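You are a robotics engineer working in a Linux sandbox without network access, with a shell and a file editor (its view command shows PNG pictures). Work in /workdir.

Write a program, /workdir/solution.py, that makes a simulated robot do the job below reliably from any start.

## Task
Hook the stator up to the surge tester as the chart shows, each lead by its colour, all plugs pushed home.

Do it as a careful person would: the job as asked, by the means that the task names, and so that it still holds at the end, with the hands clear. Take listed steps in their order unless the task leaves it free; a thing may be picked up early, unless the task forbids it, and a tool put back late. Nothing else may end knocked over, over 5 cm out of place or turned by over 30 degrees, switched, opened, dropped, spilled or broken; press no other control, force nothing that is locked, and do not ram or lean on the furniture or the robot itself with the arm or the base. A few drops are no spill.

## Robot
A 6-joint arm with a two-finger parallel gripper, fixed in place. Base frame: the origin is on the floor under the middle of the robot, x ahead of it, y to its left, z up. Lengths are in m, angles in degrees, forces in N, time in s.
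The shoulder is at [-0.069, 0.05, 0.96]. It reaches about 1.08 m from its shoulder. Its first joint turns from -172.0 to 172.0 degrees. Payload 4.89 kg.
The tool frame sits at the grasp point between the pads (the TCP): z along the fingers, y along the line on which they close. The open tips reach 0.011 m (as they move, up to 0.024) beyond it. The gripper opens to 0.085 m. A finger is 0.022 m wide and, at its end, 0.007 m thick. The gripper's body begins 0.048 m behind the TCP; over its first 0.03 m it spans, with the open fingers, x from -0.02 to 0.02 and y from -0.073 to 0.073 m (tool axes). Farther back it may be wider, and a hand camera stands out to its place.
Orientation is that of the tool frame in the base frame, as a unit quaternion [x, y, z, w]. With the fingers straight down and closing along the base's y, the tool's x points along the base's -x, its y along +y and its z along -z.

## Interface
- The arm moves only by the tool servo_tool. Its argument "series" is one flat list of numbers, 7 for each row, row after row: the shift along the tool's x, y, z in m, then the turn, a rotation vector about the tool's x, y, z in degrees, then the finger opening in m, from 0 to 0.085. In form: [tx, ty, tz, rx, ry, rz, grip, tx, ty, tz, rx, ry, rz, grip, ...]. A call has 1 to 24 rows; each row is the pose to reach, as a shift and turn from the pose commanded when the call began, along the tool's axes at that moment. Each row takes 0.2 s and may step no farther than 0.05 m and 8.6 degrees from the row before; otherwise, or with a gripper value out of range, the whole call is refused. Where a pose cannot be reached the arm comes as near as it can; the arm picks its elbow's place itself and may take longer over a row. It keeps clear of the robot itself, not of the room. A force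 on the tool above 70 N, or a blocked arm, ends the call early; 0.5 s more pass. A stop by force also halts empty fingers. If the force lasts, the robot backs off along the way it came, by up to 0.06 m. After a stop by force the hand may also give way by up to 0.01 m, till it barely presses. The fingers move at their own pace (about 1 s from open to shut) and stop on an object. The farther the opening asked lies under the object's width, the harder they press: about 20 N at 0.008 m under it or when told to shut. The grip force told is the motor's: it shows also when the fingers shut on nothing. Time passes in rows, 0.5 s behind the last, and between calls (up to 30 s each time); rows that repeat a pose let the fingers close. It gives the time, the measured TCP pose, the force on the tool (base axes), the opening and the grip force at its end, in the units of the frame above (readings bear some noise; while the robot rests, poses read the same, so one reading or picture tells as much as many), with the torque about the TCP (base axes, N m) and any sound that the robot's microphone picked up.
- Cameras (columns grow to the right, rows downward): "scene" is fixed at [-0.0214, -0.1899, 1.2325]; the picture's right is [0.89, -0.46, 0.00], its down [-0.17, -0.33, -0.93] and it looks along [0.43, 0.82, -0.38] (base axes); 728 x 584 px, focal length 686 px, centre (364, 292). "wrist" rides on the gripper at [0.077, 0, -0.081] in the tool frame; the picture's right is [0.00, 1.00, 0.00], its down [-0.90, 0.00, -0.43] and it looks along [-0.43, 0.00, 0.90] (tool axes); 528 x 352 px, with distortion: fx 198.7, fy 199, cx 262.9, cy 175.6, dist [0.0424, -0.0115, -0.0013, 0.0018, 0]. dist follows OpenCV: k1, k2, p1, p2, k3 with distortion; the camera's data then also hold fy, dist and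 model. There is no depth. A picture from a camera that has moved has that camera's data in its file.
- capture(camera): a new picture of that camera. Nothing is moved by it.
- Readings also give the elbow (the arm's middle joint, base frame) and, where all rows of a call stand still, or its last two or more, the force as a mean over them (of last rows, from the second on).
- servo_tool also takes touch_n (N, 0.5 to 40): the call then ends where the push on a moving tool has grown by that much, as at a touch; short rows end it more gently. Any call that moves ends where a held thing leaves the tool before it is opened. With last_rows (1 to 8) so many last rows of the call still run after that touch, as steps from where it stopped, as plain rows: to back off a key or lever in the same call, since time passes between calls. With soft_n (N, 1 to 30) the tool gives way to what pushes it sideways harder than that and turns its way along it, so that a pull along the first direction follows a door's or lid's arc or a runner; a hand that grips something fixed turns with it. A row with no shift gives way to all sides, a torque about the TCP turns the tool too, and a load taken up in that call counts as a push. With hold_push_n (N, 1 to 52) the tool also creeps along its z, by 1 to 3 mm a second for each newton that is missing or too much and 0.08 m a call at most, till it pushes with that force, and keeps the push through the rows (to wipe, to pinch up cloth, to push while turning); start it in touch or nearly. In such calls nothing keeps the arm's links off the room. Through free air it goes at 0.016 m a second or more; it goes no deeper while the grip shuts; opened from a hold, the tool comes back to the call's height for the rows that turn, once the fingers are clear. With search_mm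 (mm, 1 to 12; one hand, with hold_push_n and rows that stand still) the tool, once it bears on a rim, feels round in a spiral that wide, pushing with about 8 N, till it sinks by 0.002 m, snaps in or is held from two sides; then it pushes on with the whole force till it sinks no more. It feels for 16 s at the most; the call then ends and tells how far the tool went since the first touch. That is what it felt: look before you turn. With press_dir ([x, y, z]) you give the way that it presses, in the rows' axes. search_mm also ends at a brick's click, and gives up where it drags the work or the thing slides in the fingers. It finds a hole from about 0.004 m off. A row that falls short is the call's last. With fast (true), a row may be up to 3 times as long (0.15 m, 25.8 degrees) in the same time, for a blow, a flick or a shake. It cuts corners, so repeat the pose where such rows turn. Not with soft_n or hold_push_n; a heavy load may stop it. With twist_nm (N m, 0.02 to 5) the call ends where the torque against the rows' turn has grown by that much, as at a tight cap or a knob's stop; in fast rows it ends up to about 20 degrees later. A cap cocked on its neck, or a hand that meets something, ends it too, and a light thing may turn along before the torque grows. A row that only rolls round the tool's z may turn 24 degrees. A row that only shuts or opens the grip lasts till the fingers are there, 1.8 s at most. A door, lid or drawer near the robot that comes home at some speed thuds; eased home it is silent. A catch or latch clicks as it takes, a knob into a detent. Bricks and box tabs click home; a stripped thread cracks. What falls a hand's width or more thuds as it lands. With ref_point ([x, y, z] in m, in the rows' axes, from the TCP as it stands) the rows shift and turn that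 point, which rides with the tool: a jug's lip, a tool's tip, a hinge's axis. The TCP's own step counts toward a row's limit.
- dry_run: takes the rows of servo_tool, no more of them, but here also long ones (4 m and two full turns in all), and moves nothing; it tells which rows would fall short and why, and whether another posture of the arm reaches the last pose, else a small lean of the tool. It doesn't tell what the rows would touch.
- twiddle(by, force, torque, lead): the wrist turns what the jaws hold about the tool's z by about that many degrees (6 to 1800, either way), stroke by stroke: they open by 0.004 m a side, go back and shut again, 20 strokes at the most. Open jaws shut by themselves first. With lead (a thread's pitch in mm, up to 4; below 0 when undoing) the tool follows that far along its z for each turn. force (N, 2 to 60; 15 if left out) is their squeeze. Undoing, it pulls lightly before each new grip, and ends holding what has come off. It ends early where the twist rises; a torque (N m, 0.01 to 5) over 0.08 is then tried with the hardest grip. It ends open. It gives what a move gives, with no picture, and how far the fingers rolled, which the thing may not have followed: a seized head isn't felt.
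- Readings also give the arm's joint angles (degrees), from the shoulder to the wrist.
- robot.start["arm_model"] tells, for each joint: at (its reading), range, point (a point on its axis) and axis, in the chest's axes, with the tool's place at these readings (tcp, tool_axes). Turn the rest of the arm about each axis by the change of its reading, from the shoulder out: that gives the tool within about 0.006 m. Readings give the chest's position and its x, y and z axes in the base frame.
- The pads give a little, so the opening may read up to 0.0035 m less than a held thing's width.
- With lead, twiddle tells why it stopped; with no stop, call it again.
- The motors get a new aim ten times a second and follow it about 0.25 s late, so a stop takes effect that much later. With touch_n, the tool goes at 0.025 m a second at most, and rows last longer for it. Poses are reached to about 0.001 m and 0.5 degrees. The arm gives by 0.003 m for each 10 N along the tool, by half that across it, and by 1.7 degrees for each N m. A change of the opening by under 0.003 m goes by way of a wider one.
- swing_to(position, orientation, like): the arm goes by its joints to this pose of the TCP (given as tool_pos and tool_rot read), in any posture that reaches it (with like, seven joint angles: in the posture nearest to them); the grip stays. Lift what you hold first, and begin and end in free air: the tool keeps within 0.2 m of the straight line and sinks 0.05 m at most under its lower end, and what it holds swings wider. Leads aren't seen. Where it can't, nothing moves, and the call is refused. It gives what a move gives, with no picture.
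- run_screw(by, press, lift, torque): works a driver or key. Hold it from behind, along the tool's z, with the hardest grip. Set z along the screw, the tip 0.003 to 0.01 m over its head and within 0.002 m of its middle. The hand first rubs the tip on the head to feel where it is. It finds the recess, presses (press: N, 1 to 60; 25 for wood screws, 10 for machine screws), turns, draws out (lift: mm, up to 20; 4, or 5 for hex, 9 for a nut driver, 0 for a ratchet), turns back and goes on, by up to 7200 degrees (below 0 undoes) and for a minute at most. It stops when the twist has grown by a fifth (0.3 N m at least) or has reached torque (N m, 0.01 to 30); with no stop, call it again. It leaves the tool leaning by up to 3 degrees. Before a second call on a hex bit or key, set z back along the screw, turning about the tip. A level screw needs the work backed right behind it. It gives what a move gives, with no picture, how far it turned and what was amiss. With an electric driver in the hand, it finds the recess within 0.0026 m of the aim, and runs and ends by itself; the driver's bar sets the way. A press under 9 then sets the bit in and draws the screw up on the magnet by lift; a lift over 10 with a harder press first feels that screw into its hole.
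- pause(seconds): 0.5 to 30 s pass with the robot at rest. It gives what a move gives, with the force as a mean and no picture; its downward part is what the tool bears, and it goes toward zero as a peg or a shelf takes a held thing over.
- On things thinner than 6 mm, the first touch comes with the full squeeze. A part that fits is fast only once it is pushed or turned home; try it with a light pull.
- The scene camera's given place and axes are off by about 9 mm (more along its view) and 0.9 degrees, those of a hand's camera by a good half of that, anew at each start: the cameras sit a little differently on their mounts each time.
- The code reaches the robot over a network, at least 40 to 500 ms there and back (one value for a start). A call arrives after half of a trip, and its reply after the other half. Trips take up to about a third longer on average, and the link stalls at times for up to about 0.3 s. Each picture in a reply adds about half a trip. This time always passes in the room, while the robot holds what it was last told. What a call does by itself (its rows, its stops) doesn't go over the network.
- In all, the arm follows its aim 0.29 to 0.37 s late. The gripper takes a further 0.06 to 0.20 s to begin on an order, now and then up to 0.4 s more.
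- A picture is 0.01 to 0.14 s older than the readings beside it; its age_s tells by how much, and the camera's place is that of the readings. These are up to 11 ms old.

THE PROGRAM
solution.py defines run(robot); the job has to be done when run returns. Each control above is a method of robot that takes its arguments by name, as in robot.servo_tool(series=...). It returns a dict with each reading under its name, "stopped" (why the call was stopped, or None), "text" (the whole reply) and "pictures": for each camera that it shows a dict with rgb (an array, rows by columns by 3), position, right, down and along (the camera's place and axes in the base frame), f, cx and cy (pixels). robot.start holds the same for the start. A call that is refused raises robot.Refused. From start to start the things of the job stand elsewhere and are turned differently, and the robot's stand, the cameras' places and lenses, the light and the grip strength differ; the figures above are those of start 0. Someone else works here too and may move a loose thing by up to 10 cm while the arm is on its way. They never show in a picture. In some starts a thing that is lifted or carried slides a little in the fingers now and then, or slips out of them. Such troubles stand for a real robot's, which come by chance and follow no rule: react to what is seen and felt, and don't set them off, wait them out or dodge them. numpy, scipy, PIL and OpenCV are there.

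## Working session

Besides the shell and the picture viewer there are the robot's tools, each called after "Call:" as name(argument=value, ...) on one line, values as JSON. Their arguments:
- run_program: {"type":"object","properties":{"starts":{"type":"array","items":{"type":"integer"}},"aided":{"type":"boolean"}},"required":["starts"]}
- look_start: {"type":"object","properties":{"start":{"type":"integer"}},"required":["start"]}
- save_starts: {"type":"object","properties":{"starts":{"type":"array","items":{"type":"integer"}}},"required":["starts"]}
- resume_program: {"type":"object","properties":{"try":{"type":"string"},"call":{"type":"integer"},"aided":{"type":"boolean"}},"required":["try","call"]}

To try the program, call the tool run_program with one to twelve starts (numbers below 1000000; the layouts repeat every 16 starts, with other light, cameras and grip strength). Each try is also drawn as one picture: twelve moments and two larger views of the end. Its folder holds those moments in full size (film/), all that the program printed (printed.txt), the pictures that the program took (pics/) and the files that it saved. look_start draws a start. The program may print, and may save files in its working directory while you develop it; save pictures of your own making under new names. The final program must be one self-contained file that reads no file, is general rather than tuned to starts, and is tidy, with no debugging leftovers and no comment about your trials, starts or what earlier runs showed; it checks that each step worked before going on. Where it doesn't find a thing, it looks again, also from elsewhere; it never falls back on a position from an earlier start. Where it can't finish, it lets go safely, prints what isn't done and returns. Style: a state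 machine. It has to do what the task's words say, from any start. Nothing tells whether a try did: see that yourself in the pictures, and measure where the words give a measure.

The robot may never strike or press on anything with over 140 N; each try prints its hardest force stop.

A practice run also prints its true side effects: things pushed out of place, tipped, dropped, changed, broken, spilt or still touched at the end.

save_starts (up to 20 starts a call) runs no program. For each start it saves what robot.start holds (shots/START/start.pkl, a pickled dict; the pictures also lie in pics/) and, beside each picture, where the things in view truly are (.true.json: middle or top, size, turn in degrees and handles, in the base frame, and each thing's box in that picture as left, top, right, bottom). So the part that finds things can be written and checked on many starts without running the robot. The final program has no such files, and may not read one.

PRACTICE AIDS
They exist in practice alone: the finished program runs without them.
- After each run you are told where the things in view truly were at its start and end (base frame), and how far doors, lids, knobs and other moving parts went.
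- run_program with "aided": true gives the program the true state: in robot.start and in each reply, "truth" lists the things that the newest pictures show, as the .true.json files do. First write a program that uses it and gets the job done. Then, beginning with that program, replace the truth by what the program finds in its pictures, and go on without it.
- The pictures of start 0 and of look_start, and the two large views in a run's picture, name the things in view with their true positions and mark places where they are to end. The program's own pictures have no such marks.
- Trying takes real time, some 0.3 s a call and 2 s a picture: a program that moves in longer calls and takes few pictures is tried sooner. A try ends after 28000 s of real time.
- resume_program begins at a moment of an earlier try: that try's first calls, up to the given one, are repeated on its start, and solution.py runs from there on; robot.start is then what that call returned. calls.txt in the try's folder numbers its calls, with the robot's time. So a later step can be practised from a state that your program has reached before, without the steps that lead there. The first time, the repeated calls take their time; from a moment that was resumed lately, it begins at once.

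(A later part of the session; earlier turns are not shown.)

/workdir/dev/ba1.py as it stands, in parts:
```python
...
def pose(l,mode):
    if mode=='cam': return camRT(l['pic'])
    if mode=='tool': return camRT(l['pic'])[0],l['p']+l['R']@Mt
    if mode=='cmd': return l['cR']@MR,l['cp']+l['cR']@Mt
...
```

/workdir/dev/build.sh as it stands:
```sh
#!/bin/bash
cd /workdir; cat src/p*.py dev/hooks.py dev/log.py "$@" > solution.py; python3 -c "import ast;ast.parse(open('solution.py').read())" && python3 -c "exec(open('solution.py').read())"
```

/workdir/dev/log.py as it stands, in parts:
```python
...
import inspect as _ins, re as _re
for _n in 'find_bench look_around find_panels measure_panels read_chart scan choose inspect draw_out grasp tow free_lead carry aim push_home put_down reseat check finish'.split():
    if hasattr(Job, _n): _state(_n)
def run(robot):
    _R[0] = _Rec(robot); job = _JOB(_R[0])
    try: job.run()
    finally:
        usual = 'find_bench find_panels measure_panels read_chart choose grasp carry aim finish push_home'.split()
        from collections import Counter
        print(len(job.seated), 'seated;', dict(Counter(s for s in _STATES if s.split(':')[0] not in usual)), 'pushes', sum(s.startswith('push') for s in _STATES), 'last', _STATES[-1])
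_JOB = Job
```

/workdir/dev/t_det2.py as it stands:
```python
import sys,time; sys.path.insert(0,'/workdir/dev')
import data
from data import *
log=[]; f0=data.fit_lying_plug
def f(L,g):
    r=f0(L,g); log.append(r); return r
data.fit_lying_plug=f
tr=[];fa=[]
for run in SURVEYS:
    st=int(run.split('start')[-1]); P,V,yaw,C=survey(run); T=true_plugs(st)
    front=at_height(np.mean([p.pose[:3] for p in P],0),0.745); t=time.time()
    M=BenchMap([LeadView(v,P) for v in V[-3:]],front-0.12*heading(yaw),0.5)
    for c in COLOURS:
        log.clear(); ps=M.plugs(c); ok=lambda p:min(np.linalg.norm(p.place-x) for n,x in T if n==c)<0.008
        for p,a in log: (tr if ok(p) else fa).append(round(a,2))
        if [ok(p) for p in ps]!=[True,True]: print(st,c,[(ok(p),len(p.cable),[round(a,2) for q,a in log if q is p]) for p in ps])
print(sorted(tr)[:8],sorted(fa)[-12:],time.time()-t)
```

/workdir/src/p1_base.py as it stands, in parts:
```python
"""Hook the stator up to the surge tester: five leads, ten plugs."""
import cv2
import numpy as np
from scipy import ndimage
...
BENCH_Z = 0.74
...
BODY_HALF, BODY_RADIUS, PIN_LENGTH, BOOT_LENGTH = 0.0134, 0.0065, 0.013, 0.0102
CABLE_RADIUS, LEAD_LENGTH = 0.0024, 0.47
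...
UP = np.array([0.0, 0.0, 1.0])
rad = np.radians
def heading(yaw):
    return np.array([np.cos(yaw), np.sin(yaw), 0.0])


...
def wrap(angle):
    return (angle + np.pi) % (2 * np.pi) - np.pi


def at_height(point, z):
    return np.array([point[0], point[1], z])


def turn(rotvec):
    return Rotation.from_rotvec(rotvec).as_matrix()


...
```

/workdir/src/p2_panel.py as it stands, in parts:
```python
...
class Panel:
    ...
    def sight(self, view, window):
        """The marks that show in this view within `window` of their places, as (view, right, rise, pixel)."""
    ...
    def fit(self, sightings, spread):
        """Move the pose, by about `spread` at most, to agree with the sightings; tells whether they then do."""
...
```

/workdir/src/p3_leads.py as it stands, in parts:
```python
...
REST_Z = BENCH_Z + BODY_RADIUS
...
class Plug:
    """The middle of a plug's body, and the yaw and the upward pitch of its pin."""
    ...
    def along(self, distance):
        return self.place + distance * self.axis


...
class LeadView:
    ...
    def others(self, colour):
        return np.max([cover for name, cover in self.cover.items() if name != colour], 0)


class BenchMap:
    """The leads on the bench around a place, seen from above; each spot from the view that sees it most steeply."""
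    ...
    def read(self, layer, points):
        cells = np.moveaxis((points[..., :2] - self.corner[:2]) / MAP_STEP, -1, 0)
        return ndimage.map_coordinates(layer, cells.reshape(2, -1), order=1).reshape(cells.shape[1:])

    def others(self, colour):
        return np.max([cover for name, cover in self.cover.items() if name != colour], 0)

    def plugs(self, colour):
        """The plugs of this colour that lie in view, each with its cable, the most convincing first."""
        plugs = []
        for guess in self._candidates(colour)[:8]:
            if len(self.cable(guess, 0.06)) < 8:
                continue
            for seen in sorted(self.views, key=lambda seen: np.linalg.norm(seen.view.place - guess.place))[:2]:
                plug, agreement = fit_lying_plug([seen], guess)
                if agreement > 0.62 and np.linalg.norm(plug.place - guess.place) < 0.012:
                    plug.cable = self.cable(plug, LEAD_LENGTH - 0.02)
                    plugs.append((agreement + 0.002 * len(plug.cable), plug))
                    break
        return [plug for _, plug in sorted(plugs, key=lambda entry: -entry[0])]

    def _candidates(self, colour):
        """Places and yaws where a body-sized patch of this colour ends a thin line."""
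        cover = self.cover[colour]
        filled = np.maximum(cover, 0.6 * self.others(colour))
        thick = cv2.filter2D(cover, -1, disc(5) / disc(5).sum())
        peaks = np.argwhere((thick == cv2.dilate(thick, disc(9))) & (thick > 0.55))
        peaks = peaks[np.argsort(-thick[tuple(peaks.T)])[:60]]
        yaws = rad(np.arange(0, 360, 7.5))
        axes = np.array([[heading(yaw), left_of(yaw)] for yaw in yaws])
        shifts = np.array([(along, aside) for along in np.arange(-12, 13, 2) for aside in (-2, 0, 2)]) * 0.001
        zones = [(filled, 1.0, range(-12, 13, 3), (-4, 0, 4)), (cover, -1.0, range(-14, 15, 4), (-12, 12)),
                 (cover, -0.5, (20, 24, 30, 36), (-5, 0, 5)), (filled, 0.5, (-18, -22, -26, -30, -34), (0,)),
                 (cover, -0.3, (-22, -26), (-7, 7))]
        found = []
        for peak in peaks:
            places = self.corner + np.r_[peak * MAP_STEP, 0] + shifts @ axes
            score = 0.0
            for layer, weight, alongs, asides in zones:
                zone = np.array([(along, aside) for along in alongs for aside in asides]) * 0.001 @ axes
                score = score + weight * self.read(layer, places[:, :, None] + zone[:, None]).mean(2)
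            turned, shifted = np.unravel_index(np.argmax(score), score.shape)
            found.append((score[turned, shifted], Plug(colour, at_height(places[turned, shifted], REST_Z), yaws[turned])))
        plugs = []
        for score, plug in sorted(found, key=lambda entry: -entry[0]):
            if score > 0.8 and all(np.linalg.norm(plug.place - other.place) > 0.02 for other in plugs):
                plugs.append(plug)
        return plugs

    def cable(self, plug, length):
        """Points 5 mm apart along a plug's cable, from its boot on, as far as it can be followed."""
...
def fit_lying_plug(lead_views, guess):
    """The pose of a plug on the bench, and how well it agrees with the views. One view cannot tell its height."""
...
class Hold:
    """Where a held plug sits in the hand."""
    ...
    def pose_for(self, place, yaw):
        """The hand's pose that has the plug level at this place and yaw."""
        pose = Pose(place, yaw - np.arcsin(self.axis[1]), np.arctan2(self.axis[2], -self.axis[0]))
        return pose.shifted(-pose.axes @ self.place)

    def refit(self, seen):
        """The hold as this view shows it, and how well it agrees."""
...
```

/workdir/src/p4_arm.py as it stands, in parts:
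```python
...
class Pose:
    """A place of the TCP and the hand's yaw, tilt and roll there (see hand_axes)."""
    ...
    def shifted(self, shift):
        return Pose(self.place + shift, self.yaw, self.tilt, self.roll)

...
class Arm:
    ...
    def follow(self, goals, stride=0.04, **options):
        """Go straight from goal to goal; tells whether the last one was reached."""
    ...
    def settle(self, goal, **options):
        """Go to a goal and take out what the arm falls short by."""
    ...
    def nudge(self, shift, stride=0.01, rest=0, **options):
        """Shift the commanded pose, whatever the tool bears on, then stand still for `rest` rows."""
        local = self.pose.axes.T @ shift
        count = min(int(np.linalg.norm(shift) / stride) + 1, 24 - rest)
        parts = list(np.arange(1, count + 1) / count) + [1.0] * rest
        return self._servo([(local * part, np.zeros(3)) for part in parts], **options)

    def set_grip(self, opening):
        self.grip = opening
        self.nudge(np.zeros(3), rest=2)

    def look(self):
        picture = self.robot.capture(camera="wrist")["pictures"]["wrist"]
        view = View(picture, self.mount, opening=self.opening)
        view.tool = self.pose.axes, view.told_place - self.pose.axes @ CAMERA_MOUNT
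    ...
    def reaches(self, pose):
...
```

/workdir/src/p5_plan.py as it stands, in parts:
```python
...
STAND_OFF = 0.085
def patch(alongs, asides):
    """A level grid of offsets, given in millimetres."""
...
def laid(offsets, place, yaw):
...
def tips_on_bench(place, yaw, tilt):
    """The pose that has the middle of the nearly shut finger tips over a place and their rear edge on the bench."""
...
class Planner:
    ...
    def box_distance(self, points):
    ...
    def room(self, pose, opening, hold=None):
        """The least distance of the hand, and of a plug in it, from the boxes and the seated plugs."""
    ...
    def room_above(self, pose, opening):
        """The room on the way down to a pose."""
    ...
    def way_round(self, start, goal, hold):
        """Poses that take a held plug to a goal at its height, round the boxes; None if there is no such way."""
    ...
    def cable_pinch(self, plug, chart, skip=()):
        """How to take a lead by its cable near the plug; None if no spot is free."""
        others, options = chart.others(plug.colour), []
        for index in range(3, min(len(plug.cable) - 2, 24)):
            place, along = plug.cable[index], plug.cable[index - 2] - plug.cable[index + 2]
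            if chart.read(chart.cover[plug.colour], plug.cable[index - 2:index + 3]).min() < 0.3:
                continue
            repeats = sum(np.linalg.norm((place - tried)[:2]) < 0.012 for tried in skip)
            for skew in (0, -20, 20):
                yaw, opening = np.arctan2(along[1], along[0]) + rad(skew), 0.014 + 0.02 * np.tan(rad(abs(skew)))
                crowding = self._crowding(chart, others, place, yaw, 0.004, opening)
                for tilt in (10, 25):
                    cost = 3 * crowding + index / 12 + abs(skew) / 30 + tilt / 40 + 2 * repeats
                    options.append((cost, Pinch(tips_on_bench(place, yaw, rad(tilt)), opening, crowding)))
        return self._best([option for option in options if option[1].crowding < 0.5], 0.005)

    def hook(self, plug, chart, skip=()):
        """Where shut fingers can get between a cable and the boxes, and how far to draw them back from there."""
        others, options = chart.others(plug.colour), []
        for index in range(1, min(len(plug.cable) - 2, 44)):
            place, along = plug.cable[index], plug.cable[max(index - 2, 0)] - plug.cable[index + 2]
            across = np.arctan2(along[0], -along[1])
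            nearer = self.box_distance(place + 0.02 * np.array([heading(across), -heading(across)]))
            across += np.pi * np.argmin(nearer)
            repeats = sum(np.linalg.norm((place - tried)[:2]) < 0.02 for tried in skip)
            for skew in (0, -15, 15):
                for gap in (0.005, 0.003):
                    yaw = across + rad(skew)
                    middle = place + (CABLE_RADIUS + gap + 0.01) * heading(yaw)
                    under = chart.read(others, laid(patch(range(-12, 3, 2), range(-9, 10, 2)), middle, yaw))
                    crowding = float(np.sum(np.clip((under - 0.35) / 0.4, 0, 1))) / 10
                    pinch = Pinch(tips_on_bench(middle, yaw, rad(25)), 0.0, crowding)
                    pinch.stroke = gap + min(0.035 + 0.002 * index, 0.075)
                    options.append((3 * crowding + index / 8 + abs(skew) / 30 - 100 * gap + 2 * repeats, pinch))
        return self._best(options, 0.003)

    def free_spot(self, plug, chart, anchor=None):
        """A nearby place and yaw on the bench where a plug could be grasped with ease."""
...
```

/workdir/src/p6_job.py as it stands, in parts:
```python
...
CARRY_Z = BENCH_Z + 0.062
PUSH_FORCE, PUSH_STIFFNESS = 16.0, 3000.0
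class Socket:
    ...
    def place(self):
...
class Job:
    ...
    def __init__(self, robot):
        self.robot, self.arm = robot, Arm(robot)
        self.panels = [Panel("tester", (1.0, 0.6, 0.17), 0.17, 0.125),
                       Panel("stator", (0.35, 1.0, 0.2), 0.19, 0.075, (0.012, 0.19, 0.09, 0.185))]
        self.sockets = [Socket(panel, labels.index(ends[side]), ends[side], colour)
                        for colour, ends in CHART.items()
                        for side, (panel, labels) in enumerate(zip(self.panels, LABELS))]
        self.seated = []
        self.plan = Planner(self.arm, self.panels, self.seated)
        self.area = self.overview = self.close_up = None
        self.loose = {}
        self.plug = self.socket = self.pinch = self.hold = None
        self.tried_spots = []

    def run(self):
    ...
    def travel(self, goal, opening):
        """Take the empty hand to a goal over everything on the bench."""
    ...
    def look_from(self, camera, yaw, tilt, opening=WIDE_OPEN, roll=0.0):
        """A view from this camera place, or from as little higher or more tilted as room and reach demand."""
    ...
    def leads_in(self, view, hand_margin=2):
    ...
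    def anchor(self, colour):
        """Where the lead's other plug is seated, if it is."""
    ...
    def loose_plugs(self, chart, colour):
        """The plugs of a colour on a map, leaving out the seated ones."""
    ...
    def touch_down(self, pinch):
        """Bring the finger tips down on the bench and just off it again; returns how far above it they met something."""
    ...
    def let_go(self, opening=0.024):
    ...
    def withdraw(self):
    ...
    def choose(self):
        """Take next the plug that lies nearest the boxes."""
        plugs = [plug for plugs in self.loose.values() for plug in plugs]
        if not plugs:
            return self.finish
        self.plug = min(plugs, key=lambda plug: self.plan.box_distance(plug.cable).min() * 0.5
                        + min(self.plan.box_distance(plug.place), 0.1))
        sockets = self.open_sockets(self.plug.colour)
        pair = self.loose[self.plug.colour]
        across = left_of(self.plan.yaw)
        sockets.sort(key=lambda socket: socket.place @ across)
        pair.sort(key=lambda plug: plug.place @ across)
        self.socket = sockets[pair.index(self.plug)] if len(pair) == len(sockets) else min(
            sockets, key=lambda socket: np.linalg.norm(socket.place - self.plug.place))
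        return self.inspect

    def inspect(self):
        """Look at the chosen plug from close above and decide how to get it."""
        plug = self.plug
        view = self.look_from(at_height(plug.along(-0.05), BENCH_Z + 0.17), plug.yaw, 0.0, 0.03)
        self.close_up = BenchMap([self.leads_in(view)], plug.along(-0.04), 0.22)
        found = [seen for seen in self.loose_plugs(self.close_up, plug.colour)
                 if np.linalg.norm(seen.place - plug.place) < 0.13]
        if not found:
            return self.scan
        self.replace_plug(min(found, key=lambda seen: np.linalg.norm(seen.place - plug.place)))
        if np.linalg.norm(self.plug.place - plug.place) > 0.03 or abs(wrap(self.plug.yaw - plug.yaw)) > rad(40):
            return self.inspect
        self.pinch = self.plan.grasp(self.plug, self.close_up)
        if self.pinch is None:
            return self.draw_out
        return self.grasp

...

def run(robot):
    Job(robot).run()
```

View /workdir/tmp/m.png

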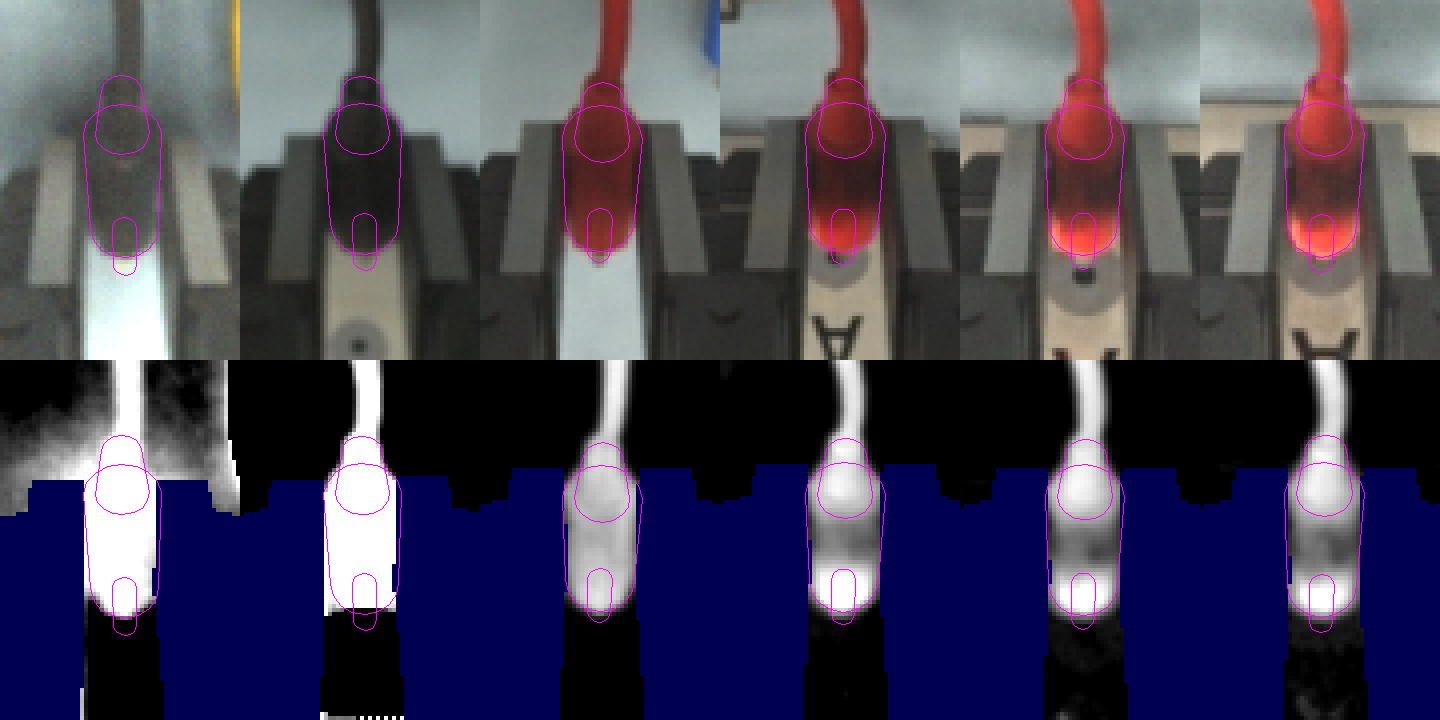

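```bash
cd /workdir && python3 - <<'E'
s=open('src/p3_leads.py').read()
s=s.replace('''        for guess in self._candidates(colour)[:8]:''','''        for score, guess in self._candidates(colour)[:8]:''')
s=s.replace('''                if agreement > 0.62 and np.linalg.norm(plug.place - guess.place) < 0.012:
                    plug.cable = self.cable(plug, LEAD_LENGTH - 0.02)
                    plugs.append((agreement + 0.002 * len(plug.cable), plug))''','''                if score + agreement > 1.8 and np.linalg.norm(plug.place - guess.place) < 0.012:
                    plug.cable = self.cable(plug, LEAD_LENGTH - 0.02)
                    plugs.append((score + agreement + 0.002 * len(plug.cable), plug))''')
s=s.replace('''for other in plugs):
                plugs.append(plug)''','''for _, other in plugs):
                plugs.append((score, plug))''')
s=s.replace('"""Places and yaws where a body-sized patch of this colour ends a thin line."""','"""Where a body-sized patch of this colour ends a thin line, as (score, plug), the best first."""')
open('src/p3_leads.py','w').write(s)

s=open('src/p5_plan.py').read()
s=s.replace('''        others, options = chart.others(plug.colour), []
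        for index in range(1, min(len(plug.cable) - 2, 44)):''','''        others, options = chart.others(plug.colour), []
        lacking = max(0.007 - self.room_above(tips_on_bench(plug.place, plug.yaw, rad(20)), 0.022), 0.008)
        for index in range(0, min(len(plug.cable) - 2, 44)):''')
s=s.replace("pinch.stroke = gap + min(0.035 + 0.002 * index, 0.075)","pinch.stroke = gap + min(0.8 * lacking + 0.001 * index, 0.07)")
open('src/p5_plan.py','w').write(s)

s=open('src/p6_job.py').read()
a=s.index("    def inspect(self):"); b=s.index("def run(robot):")
s=s[:a]+'''    def find_again(self, chart):
        """Update the chosen plug from a new map; returns how far it was from where it was thought to be, or None."""
        old = self.plug
        found = [plug for plug in self.loose_plugs(chart, old.colour) if np.linalg.norm(plug.place - old.place) < 0.15]
        if not found:
            return None
        self.close_up = chart
        self.replace_plug(min(found[:2], key=lambda plug: np.linalg.norm(plug.place - old.place)))
        return np.linalg.norm(self.plug.along(0.03) - old.along(0.03)) + np.linalg.norm(self.plug.place - old.place)

    def replace_plug(self, plug):
        known = self.loose[plug.colour]
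        known[known.index(self.plug)] = plug
        self.plug = plug

    def map_around_plug(self):
        """Map the chosen plug with a good stretch of its cable; tells whether it is still there."""
        middle, yaw = at_height(self.plug.along(-0.05), BENCH_Z), self.plan.yaw
        view = self.look_from(middle - 0.04 * heading(yaw) + 0.24 * UP, yaw, rad(-10))
        return self.find_again(BenchMap([self.leads_in(view)], middle, 0.3)) is not None

    def inspect(self):
        """Look at the chosen plug from close above and decide how to get it."""
        plug = self.plug
        view = self.look_from(at_height(plug.along(-0.05), BENCH_Z + 0.17), plug.yaw, 0.0, 0.03)
        moved = self.find_again(BenchMap([self.leads_in(view)], plug.along(-0.02), 0.2))
        if moved is None:
            return self.inspect if self.map_around_plug() and self.may_retry("find", 3) else self.scan
        if moved > 0.06:
            return self.inspect
        self.pinch = self.plan.grasp(self.plug, self.close_up)
        if self.pinch is None:
            return self.draw_out
        over_it = self.close_up.read(self.close_up.others(plug.colour), laid(patch(range(-10, 12), (0,)), self.plug.place, self.plug.yaw))
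        if over_it.max() > 0.7 and self.may_retry("uncover", 2):
            return self.tow
        return self.grasp

    def may_retry(self, what, limit):
        """Count one more go at something for the chosen socket; tells whether it is within the limit."""
        self.goes[self.socket.label, what] += 1
        return self.goes[self.socket.label, what] <= limit

    # ------------------------------------------------------------ getting hold of a plug

    def draw_out(self):
        """Hook shut fingers behind a cable that lies too near the boxes and draw it into the open."""
        arm = self.arm
        if not self.map_around_plug():
            return self.scan
        hook = self.plan.hook(self.plug, self.close_up, self.tried_spots)
        if hook is None or not self.may_retry("draw", 8):
            return None
        self.travel(hook.pose.shifted(0.05 * UP), 0.0)
        if self.touch_down(hook) < 0.003:
            arm.nudge(-hook.stroke * heading(hook.pose.yaw), 0.005, touch_n=6)
            arm.nudge(0.004 * heading(hook.pose.yaw) + 0.003 * UP)
        else:
            self.tried_spots.append(hook.pose.place)
        self.withdraw()
        return self.inspect

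    def tow(self):
        """Take a hemmed-in plug by its cable to a free spot."""
        arm = self.arm
        if not self.map_around_plug():
            return self.scan
        plug = self.plug
        pinch = self.plan.cable_pinch(plug, self.close_up, self.tried_spots)
        spot = self.plan.free_spot(plug, self.close_up, self.anchor(plug.colour))
        if pinch is None or spot is None:
            return self.draw_out
        if not self.may_retry("tow", 6):
            return None
        self.tried_spots.append(pinch.pose.place)
        self.travel(pinch.pose.shifted(0.05 * UP), pinch.opening)
        if self.touch_down(pinch) < 0.0045:
            arm.set_grip(0.0)
            if 0.002 < arm.opening < 0.0065:
                start, swing = arm.pose, wrap(spot.yaw - plug.yaw)
                end = Pose(spot.place + turn(swing * UP) @ (start.place - plug.place), start.yaw + swing, start.tilt)
                if arm.follow([start.shifted(0.015 * UP), end.shifted(0.015 * UP)], 0.01, touch_n=5):
                    self.replace_plug(spot)
                self.lower_to(start.place[2])
            self.let_go(pinch.opening)
        self.withdraw()
        return self.inspect

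    def grasp(self):
        """Look once more from the grasp's own direction, come down around the plug and shut the fingers."""
        arm = self.arm
        if not self.may_retry("grasp", 10):
            return None
        self.travel(self.pinch.pose.shifted(0.05 * UP), self.pinch.opening)
        plug, agreement = fit_lying_plug(self.close_up.views + [self.leads_in(arm.look())], self.plug)
        self.pinch = self.plan.grasp(plug, self.close_up, 0.002)
        if agreement < 0.5 or self.pinch is None:
            return self.inspect
        if plug.place[2] < REST_Z + 0.0015:
            plug = Plug(plug.colour, at_height(plug.place, REST_Z), plug.yaw)
        height = self.touch_down(self.pinch)
        if height < 0.007:
            arm.set_grip(0.0)
            if arm.opening > 0.0142:
                self.let_go(self.pinch.opening)
                arm.nudge((0.005 - height) * UP)
                arm.set_grip(0.0)
                height = 0.005
        if height >= 0.007 or not 0.0105 < arm.opening < 0.0142:
            self.let_go(self.pinch.opening)
            self.withdraw()
            return self.tow
        self.hold = Hold(Plug(plug.colour, plug.place, arm.pose.yaw, plug.pitch), arm.pose)
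        self.hold.place[1] = 0.0
        return self.carry if height - (plug.place[2] - REST_Z) < 0.0035 else self.put_down

    def still_held(self):
        return 0.0105 < self.arm.opening < 0.0145

    def lower_to(self, z):
        self.arm.nudge(min(z - self.arm.pose.place[2], 0.0) * UP, 0.003, touch_n=2.5)

    def put_down(self):
        """Lay the held plug on a free spot, to take it afresh."""
        arm = self.arm
        plug = self.hold.plug(arm.pose)
        spot = self.plan.free_spot(plug, self.close_up, self.anchor(plug.colour)) or plug
        lifted = arm.pose.shifted(max(REST_Z + 0.02 - plug.place[2], 0.0) * UP)
        goal = Pose(lifted.place + at_height(spot.place - plug.place, 0.0), spot.yaw, lifted.tilt)
        arm.follow([lifted] + (self.plan.way_round(lifted, goal, self.hold) or []), 0.02, touch_n=4)
        self.lower_to(arm.pose.place[2] + REST_Z - self.hold.plug(arm.pose).place[2])
        plug = self.hold.plug(arm.pose)
        self.replace_plug(Plug(plug.colour, at_height(plug.place, REST_Z), plug.yaw))
        self.let_go()
        self.withdraw()
        return self.inspect

    def lost(self):
        """The plug has left the fingers."""
        self.let_go()
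        self.withdraw()
        return self.scan

    # ------------------------------------------------------------ plugging in

    def carry(self):
        """Lift the plug and bring it before its socket."""
        arm, socket = self.arm, self.socket
        lifted = arm.pose.shifted((CARRY_Z - self.hold.plug(arm.pose).place[2]) * UP)
        goal = self.hold.pose_for(at_height(socket.plug(STAND_OFF).place, CARRY_Z), socket.yaw)
        way = self.plan.way_round(lifted, goal, self.hold)
        arrived = way is not None and arm.follow([lifted] + way, 0.02, touch_n=4)
        if not self.still_held():
            return self.lost
        return self.aim if arrived else self.give_back

    def give_back(self):
        """Map what lies under the hand, so that the plug can be put down there."""
        self.close_up = BenchMap([self.leads_in(self.arm.look())], self.arm.pose.place, 0.2)
        return self.put_down

    def aim(self):
        """Measure the plug in the hand and the socket afresh, then set the pin before the hole."""
        arm, socket = self.arm, self.socket
        view = arm.look()
        hold, agreement = self.hold.refit(self.leads_in(view, 0))
        if agreement < 0.5:
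            return self.give_back
        thought, seen = self.hold.plug(arm.pose), hold.plug(arm.pose)
        if max(np.linalg.norm(seen.along(end) - thought.along(end)) for end in (-0.013, 0.026)) > 0.0028:
            self.hold = hold
        home = self.hold.pose_for(socket.plug().place, socket.yaw)
        if self.plan.room(home, arm.opening) < 0.0012 or not arm.reaches(home) or home.tilt > rad(38):
            return self.give_back
        before = self.hold.pose_for(socket.plug(PIN_LENGTH + 0.007).place, socket.yaw)
        if not arm.follow([before.shifted((CARRY_Z - socket.place[2]) * UP), before], 0.02, touch_n=4):
            return self.back_off
        sightings = socket.panel.sight(view, 0.006) + socket.panel.sight(arm.look(), 0.006)
        if not any(rise for _, _, rise, _ in sightings):
            return self.back_off
        socket.panel.fit(sightings, (0.001, 0.001, 0.0005, 0.005, 0.002))
        arm.settle(self.hold.pose_for(socket.plug(PIN_LENGTH + 0.004).place, socket.yaw))
        return self.push_home

    def back_off(self):
        """Take the plug back from a socket that it has not gone into."""
        arm, socket = self.arm, self.socket
        arm.follow([arm.pose.shifted(-0.022 * heading(socket.yaw)),
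                    self.hold.pose_for(at_height(socket.plug(STAND_OFF).place, CARRY_Z), socket.yaw)], 0.01, touch_n=14)
        if not self.still_held():
            return self.lost
        return self.aim if self.may_retry("aim", 99) and self.goes[socket.label, "aim"] % 2 else self.give_back

    def short_of_home(self):
        return (self.socket.plug().place - self.hold.plug(self.arm.pose).place) @ heading(self.socket.yaw)

    def push_home(self):
        """Feel the pin into the hole and push until the plug snaps in, with less force than would shift the box."""
        arm, ahead = self.arm, heading(self.socket.yaw)
        arm.sounds.clear()
        arm.nudge((self.short_of_home() - 0.005) * ahead, 0.002, touch_n=3)
        if self.short_of_home() > PIN_LENGTH - 0.004:
            arm.nudge(np.zeros(3), rest=4, hold_push_n=9, search_mm=5, press_dir=(ahead @ arm.pose.axes).tolist())
        for _ in range(8):
            missing = PUSH_FORCE + arm.force @ ahead
            if missing < 1.5 or (arm.sounds and missing < 6):
                break
            arm.nudge(missing / PUSH_STIFFNESS * ahead, 0.0015, rest=2)
        home = bool(arm.sounds) and self.short_of_home() < 0.004
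        arm.nudge(min(arm.force @ ahead + 2, 0) / PUSH_STIFFNESS * ahead, 0.003, rest=2)
        if not home:
            return self.back_off
        self.let_go()
        self.seated.append(self.socket)
        self.loose[self.plug.colour].remove(self.plug)
        arm.follow([arm.pose.shifted(0.025 * UP - 0.004 * ahead), arm.pose.shifted(0.06 * UP - 0.03 * ahead)], 0.02)
        return self.choose

    def finish(self):
        for panel in self.panels:
            self.look_from(at_height(panel.pose[:3], BENCH_Z + 0.22) - 0.11 * heading(panel.yaw), panel.yaw, 0.0)
        return None


'''+s[b:]
s=s.replace("        self.tried_spots = []\n","        self.tried_spots, self.goes = [], Counter()\n")
s=s.replace('''        self.plug = min(plugs, key=lambda plug: self.plan.box_distance(plug.cable).min() * 0.5
                        + min(self.plan.box_distance(plug.place), 0.1))''','''        self.plug = min(plugs, key=lambda plug: self.plan.box_distance(plug.along(-0.1)) * 0.2 + min(self.plan.box_distance(plug.place), 0.1)
                        + (plug.place - self.plan.front) @ heading(self.plan.yaw) * -0.5)''')
open('src/p6_job.py','w').write(s)
s=open('src/p1_base.py').read()
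s=s.replace("import cv2\n","from collections import Counter\n\nimport cv2\n",1)
open('src/p1_base.py','w').write(s)
s=open('dev/log.py').read()
s=s.replace("put_down reseat","put_down lost give_back back_off reseat")
open('dev/log.py','w').write(s)
E
python3 dev/t_det2.py | cut -c1-200; dev/build.sh
```

```text
35 black [(np.True_, 90, [1.0]), (np.True_, 90, [0.98]), (np.False_, 10, [0.75])]
39 black [(np.True_, 90, [0.98]), (np.True_, 90, [0.9]), (np.False_, 10, [0.91])]
44 black [(np.True_, 90, [1.0]), (np.True_, 51, [1.0]), (np.False_, 49, [0.95]), (np.False_, 13, [0.9]), (np.False_, 10, [0.74])]
[0.9, 0.92, 0.92, 0.93, 0.94, 0.94, 0.94, 0.95] [0.76, 0.77, 0.78, 0.8, 0.82, 0.82, 0.87, 0.9, 0.91, 0.93, 0.93, 0.95] 2.7853434085845947
```

Call:
run_program(starts=[41,35])

```text
start 41: the program ran to its end; ended at 659 s after 385 calls; force stops 0; side effects: none; picture: runs/013_start41/film.png
truly, at the start (base frame, m): red test lead middle [0.346, 0.67, 0.743]; red test plug middle [0.36, 0.926, 0.746], turned 0.0 degrees; red test plug middle [0.316, 0.417, 0.747], turned -7.0 degrees; yellow test lead middle [0.416, 0.542, 0.743]; yellow test plug middle [0.417, 0.799, 0.746], turned 2.0 degrees; yellow test plug middle [0.413, 0.284, 0.746], turned 177.0 degrees; blue test lead middle [0.33, 0.476, 0.743]; blue test plug middle [0.329, 0.722, 0.746], turned -25.0 degrees; blue test plug middle [0.377, 0.226, 0.746], turned 149.0 degrees; black test lead middle [0.471, 0.515, 0.743]; black test plug middle [0.485, 0.773, 0.746], turned -2.0 degrees; black test plug middle [0.454, 0.258, 0.746], turned 164.0 degrees; green test lead middle [0.379, 0.568, 0.743]; green test plug middle [0.381, 0.826, 0.746], turned 2.0 degrees; green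 test plug middle [0.388, 0.311, 0.746], turned 164.0 degrees
truly, at the end (base frame, m): red test lead middle [0.344, 0.67, 0.743]; red test plug middle [0.36, 0.927, 0.747], turned -2.0 degrees; red test plug middle [0.315, 0.414, 0.747], turned -170.0 degrees; yellow test lead middle [0.406, 0.538, 0.757]; yellow test plug middle [0.52, 0.703, 0.78], turned -93.0 degrees; yellow test plug middle [0.492, 0.348, 0.78], turned 77.0 degrees; blue test lead middle [0.352, 0.521, 0.751]; blue test plug middle [0.33, 0.722, 0.747], turned 161.0 degrees; blue test plug middle [0.468, 0.521, 0.747], turned 108.0 degrees; black test lead middle [0.39, 0.53, 0.759]; black test plug middle [0.514, 0.624, 0.78], turned -100.0 degrees; black test plug middle [0.506, 0.386, 0.78], turned 68.0 degrees; green test lead middle [0.39, 0.526, 0.759]; green test plug middle [0.511, 0.584, 0.78], turned -89.0 degrees; green test plug middle [0.533, 0.461, 0.78], turned 72.0 degrees; stator contact block middle [0.62, 0.387, 0.831], turned -110.0 degrees
6 seated; {'scan': 1, 'inspect': 18, 'draw_out': 1, 'give_back': 10, 'put_down': 10} pushes 6 last grasp

start 35: the program ran to its end; ended at 714 s after 325 calls; force stops 0; side effects: none; picture: runs/013_start35/film.png
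truly, at the start (base frame, m): red test lead middle [0.396, 0.66, 0.743]; red test plug middle [0.412, 0.917, 0.746], turned 2.0 degrees; red test plug middle [0.377, 0.402, 0.746], turned 23.0 degrees; yellow test lead middle [0.467, 0.572, 0.743]; yellow test plug middle [0.471, 0.83, 0.746], turned 1.0 degrees; yellow test plug middle [0.462, 0.314, 0.746], turned 176.0 degrees; blue test lead middle [0.341, 0.521, 0.743]; blue test plug middle [0.342, 0.779, 0.746], turned 2.0 degrees; blue test plug middle [0.338, 0.263, 0.746], turned 172.0 degrees; black test lead middle [0.511, 0.504, 0.743]; black test plug middle [0.498, 0.762, 0.746], turned 4.0 degrees; black test plug middle [0.522, 0.247, 0.746], turned 170.0 degrees; green test lead middle [0.406, 0.579, 0.743]; green test plug middle [0.338, 0.822, 0.746], turned 31.0 degrees; green test plug middle [0.423, 0.323, 0.746], turned -179.0 degrees; surge tester middle [0.648, 0.664, 0.803], turned -93.0 degrees
truly, at the end (base frame, m): red test lead middle [0.39, 0.66, 0.743]; red test plug middle [0.412, 0.917, 0.747], turned 3.0 degrees; red test plug middle [0.364, 0.405, 0.747], turned 178.0 degrees; yellow test lead middle [0.467, 0.572, 0.743]; yellow test plug middle [0.471, 0.83, 0.747], turned 8.0 degrees; yellow test plug middle [0.462, 0.314, 0.747], turned 173.0 degrees; blue test lead middle [0.341, 0.521, 0.743]; blue test plug middle [0.342, 0.779, 0.746], turned 2.0 degrees; blue test plug middle [0.338, 0.263, 0.746], turned 172.0 degrees; black test lead middle [0.418, 0.497, 0.751]; black test plug middle [0.549, 0.629, 0.78], turned -90.0 degrees; black test plug middle [0.511, 0.408, 0.747], turned -97.0 degrees; green test lead middle [0.406, 0.579, 0.743]; green test plug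 middle [0.338, 0.822, 0.747], turned 30.0 degrees; green test plug middle [0.424, 0.323, 0.747], turned 179.0 degrees; stator contact block middle [0.668, 0.406, 0.831], turned -102.0 degrees
1 seated; {'scan': 1, 'inspect': 12, 'give_back': 10, 'put_down': 10, 'back_off': 9} pushes 10 last grasp
```

```bash
cd /workdir; grep -n "=====" runs/013_start35/trace.txt | sed -n 5,24p | cut -c1-60 | tr '\n' ';'; echo; awk '/===== aim/{c++} c>=1 && c<=2' runs/013_start35/trace.txt | grep -v capture | sed "s/'//g; s/, /,/g" | cut -c1-260 | awk '/===== (choose|inspect|grasp)/{s=1} /===== (aim|push|back)/{s=0} !s' | head -60
```

```text
32:# ===== choose   cpu7;33:# ===== inspect SENSE black cpu7;39:# ===== grasp SENSE black cpu7;50:# ===== carry SENSE black cpu8;53:# ===== aim SENSE black cpu8;61:# ===== push_home SENSE black cpu8;73:# ===== choose SENSE black cpu8;74:# ===== inspect TH black cpu8;81:# ===== grasp TH black cpu8;92:# ===== carry TH black cpu9;95:# ===== aim TH black cpu9;98:# ===== give_back TH black cpu9;100:# ===== put_down TH black cpu9;108:# ===== inspect TH black cpu9;114:# ===== grasp TH black cpu10;127:# ===== carry TH black cpu10;130:# ===== aim TH black cpu10;137:# ===== push_home TH black cpu10;144:# ===== back_off TH black cpu10;146:# ===== aim TH black cpu10;
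# ===== aim SENSE black cpu8
# refit -> [hold[-1.2,0.0,22.9] y0.0 t20.1,hold[-1.5,0.7,22.9] y0.8 t20.8,1.0]
33 t61.2 r6 {touch_n: 4} p[0.5206,0.6316,0.799] F[0.0,-0.6,0.0] w0.0128 g32.4 
# fit -> [tester,2,True,[0.564,0.6704,0.7805,-0.0488,0.0015]]
35 t62.6 r1  p[0.522,0.6311,0.8024] F[-0.6,0.1,0.1] w0.0128 g32.9 
36 t63.6 r1  p[0.5228,0.6315,0.8011] F[-0.4,-0.7,-0.5] w0.0128 g32.7 
# ===== push_home SENSE black cpu8
# short_of_home -> 0.0167
37 t65.2 r6 {touch_n: 3} p[0.5264,0.6312,0.8016] F[-0.8,-0.3,-1.2] w0.0128 g33.1 {stopped: stopped in row 5: the force on the tool changed by as much a}
# short_of_home -> 0.0131
38 t68.5 r5 {hold_push_n: 9,search_mm: 5,press_dir: [-0.94,0.0,0.34]} p[0.5357,0.6298,0.8011] F[-4.6,-0.8,-0.6] w0.0128 g32.8 {stopped: stopped in row 5: it sank and bears again,or is held from t,the tool went since the first touch: [0.0077,-0.0007,0.0003]}
39 t70.3 r5  p[0.5359,0.6299,0.8013] F[-9.7,-1.6,0.6] w0.0128 g32.6 
40 t72.0 r4  p[0.5389,0.6301,0.8015] F[-7.8,-1.4,0.1] w0.0128 g33.1 {heard: snap}
41 t73.6 r4  p[0.5401,0.6297,0.8014] F[-10.2,-1.4,0.4] w0.0128 g33.0 
# short_of_home -> -0.0002
42 t75.0 r3  p[0.54,0.6296,0.8013] F[-5.0,-0.9,0.7] w0.0128 g33.4 
43 t77.0 r3  p[0.54,0.6296,0.8012] F[-0.1,-0.2,-0.1] w0.0238 g0.0 
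44 t78.8 r5  p[0.5114,0.631,0.8609] F[-0.3,0.1,0.1] w0.0238 g0.1 
# ===== aim TH black cpu9
# refit -> [hold[-2.1,0.0,23.0] y0.0 t19.8,hold[-1.4,0.6,23.8] y-0.0 t32.1,0.4286]
# ===== give_back TH black cpu9
# ===== put_down TH black cpu9
# free_spot -> black@[0.5041,0.4721,0.7465] y-11.7 p0.0
# way_round -> [P[0.4944,0.4741,0.8216] y-12 t20]
59 t112.0 r5 {touch_n: 4} p[0.4957,0.4723,0.8213] F[-0.1,0.6,0.0] w0.013 g33.0 
60 t116.6 r19 {touch_n: 2.5} p[0.4942,0.4744,0.7693] F[0.1,-0.3,0.0] w0.013 g32.7 
# replace_plug -> black@[0.5041,0.4732,0.7465] y-11.8 p0.0
61 t118.5 r3  p[0.4941,0.4744,0.7694] F[-0.0,-0.1,0.0] w0.0236 g0.1 
62 t120.1 r4  p[0.4954,0.4739,0.8394] F[0.5,0.1,0.4] w0.0236 g0.0 
```

```bash
cd /workdir && grep -E "===== (aim|give|carry)|refit|way_round|stopped" runs/013_start41/trace.txt | sed "s/'//g; s/, /,/g" | grep -v "touch_n: 2" | cut -c1-200 | sed -n 1,52p
```

```text
# ===== carry SENSE black cpu8
# way_round -> [P[0.4191,0.6323,0.8231] y-4 t20]
# ===== aim SENSE black cpu8
# refit -> [hold[-0.7,0.0,22.6] y-0.0 t19.6,hold[-0.7,1.0,23.0] y0.9 t20.5,1.0]
54 t87.0 r7 {touch_n: 3} p[0.4954,0.6251,0.8008] F[1.3,1.6,-0.1] w0.0128 g36.0 {stopped: stopped in row 7: the force on the tool changed by as much a}
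# ===== carry TH black cpu9
# way_round -> [P[0.4148,0.4196,0.8257] y-20 t20]
# ===== aim TH black cpu9
# refit -> [hold[-1.4,0.0,25.8] y0.0 t20.2,hold[-1.5,0.7,25.9] y0.0 t25.9,0.5417]
81 t134.2 r6 {touch_n: 3} p[0.4826,0.3956,0.8028] F[-0.6,0.2,0.8] w0.013 g36.2 {stopped: stopped in row 4: the force on the tool changed by as much a}
82 t137.4 r5 {hold_push_n: 9,search_mm: 5,press_dir: [-0.94,0.0,0.34]} p[0.4914,0.3915,0.8038] F[-5.0,1.1,1.2] w0.013 g36.3 {stopped: stopped in row 5: it sank and bears again,or is held from t,the to
# ===== carry V yellow cpu10
# way_round -> [P[0.4011,0.3823,0.8231] y-20 t20]
# ===== aim V yellow cpu10
# refit -> [hold[-2.8,0.0,23.4] y0.0 t20.0,hold[-4.3,0.4,21.5] y-0.7 t20.0,1.0]
108 t177.7 r6 {touch_n: 3} p[0.4685,0.356,0.8003] F[-0.4,0.4,0.6] w0.0127 g35.7 {stopped: stopped in row 5: the force on the tool changed by as much a}
109 t187.9 r5 {hold_push_n: 9,search_mm: 5,press_dir: [-0.94,-0.0,0.34]} p[0.4779,0.354,0.799] F[-6.1,2.6,0.4] w0.0127 g36.0 {stopped: stopped in row 5: it sank and bears again,or is held from t,the t
# ===== carry B yellow cpu10
# way_round -> [P[0.4247,0.7123,0.8213] y-4 t19]
# ===== aim B yellow cpu10
# refit -> [hold[-1.7,0.0,21.0] y-0.0 t19.0,hold[-1.6,0.4,21.3] y0.3 t23.3,1.0]
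135 t229.7 r7 {touch_n: 3} p[0.4956,0.7055,0.7988] F[-1.4,0.6,-0.8] w0.0127 g36.1 {stopped: stopped in row 4: the force on the tool changed by as much a}
136 t235.4 r5 {hold_push_n: 9,search_mm: 5,press_dir: [-0.95,0.0,0.32]} p[0.5054,0.7046,0.8018] F[-6.2,0.4,0.6] w0.0127 g36.2 {stopped: stopped in row 5: it sank and bears again,or is held from t,the 
# ===== carry FRAME green cpu11
# way_round -> [P[0.4405,0.4954,0.8228] y-20 t20]
# ===== aim FRAME green cpu11
# refit -> [hold[-3.6,0.0,23.4] y0.0 t20.0,hold[-4.7,0.3,22.6] y-0.7 t23.2,1.0]
161 t280.4 r6 {touch_n: 3} p[0.5121,0.4684,0.8009] F[0.3,-0.7,-0.5] w0.013 g35.7 {stopped: stopped in row 6: the force on the tool changed by as much a}
162 t289.6 r5 {hold_push_n: 9,search_mm: 5,press_dir: [-0.94,-0.01,0.34]} p[0.5189,0.4663,0.8016] F[-6.5,2.3,0.0] w0.013 g36.0 {stopped: stopped in row 5: it sank and bears again,or is held from t,the
# ===== carry EARTH green cpu12
# way_round -> [P[0.4145,0.5923,0.8221] y-4 t20]
# ===== aim EARTH green cpu12
# refit -> [hold[-2.4,0.0,22.3] y-0.0 t20.2,hold[-3.1,0.6,22.0] y0.4 t24.8,1.0]
188 t338.6 r7 {touch_n: 3} p[0.4889,0.5851,0.7999] F[0.7,2.3,-0.8] w0.0129 g35.5 {stopped: stopped in row 6: the force on the tool changed by as much a}
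189 t347.3 r5 {hold_push_n: 9,search_mm: 5,press_dir: [-0.94,-0.0,0.35]} p[0.4998,0.586,0.8011] F[-6.4,3.0,0.1] w0.0129 g35.8 {stopped: stopped in row 5: it sank and bears again,or is held from t,the 
# ===== carry W blue cpu13
# way_round -> [P[0.4559,0.5324,0.8229] y-20 t20]
# ===== aim W blue cpu13
# refit -> [hold[-2.3,0.0,23.1] y-0.0 t20.0,hold[-3.0,0.4,22.6] y-0.2 t22.4,1.0]
# ===== give_back W blue cpu13
# way_round -> [P[0.4541,0.5227,0.8221] y-20 t20]
# ===== carry W blue cpu14
# way_round -> [P[0.4571,0.532,0.8228] y-20 t20]
# ===== aim W blue cpu14
# refit -> [hold[-1.1,0.0,22.5] y0.0 t20.1,hold[-2.2,0.1,21.9] y-0.5 t23.9,1.0]
# ===== give_back W blue cpu14
# way_round -> [P[0.4527,0.5224,0.8232] y-20 t20]
# ===== carry W blue cpu15
# way_round -> [P[0.4558,0.5324,0.823] y-20 t20]
# ===== aim W blue cpu15
# refit -> [hold[-2.4,0.0,23.2] y0.0 t19.9,hold[-3.5,0.4,22.2] y0.3 t22.7,1.0]
# ===== give_back W blue cpu15
```

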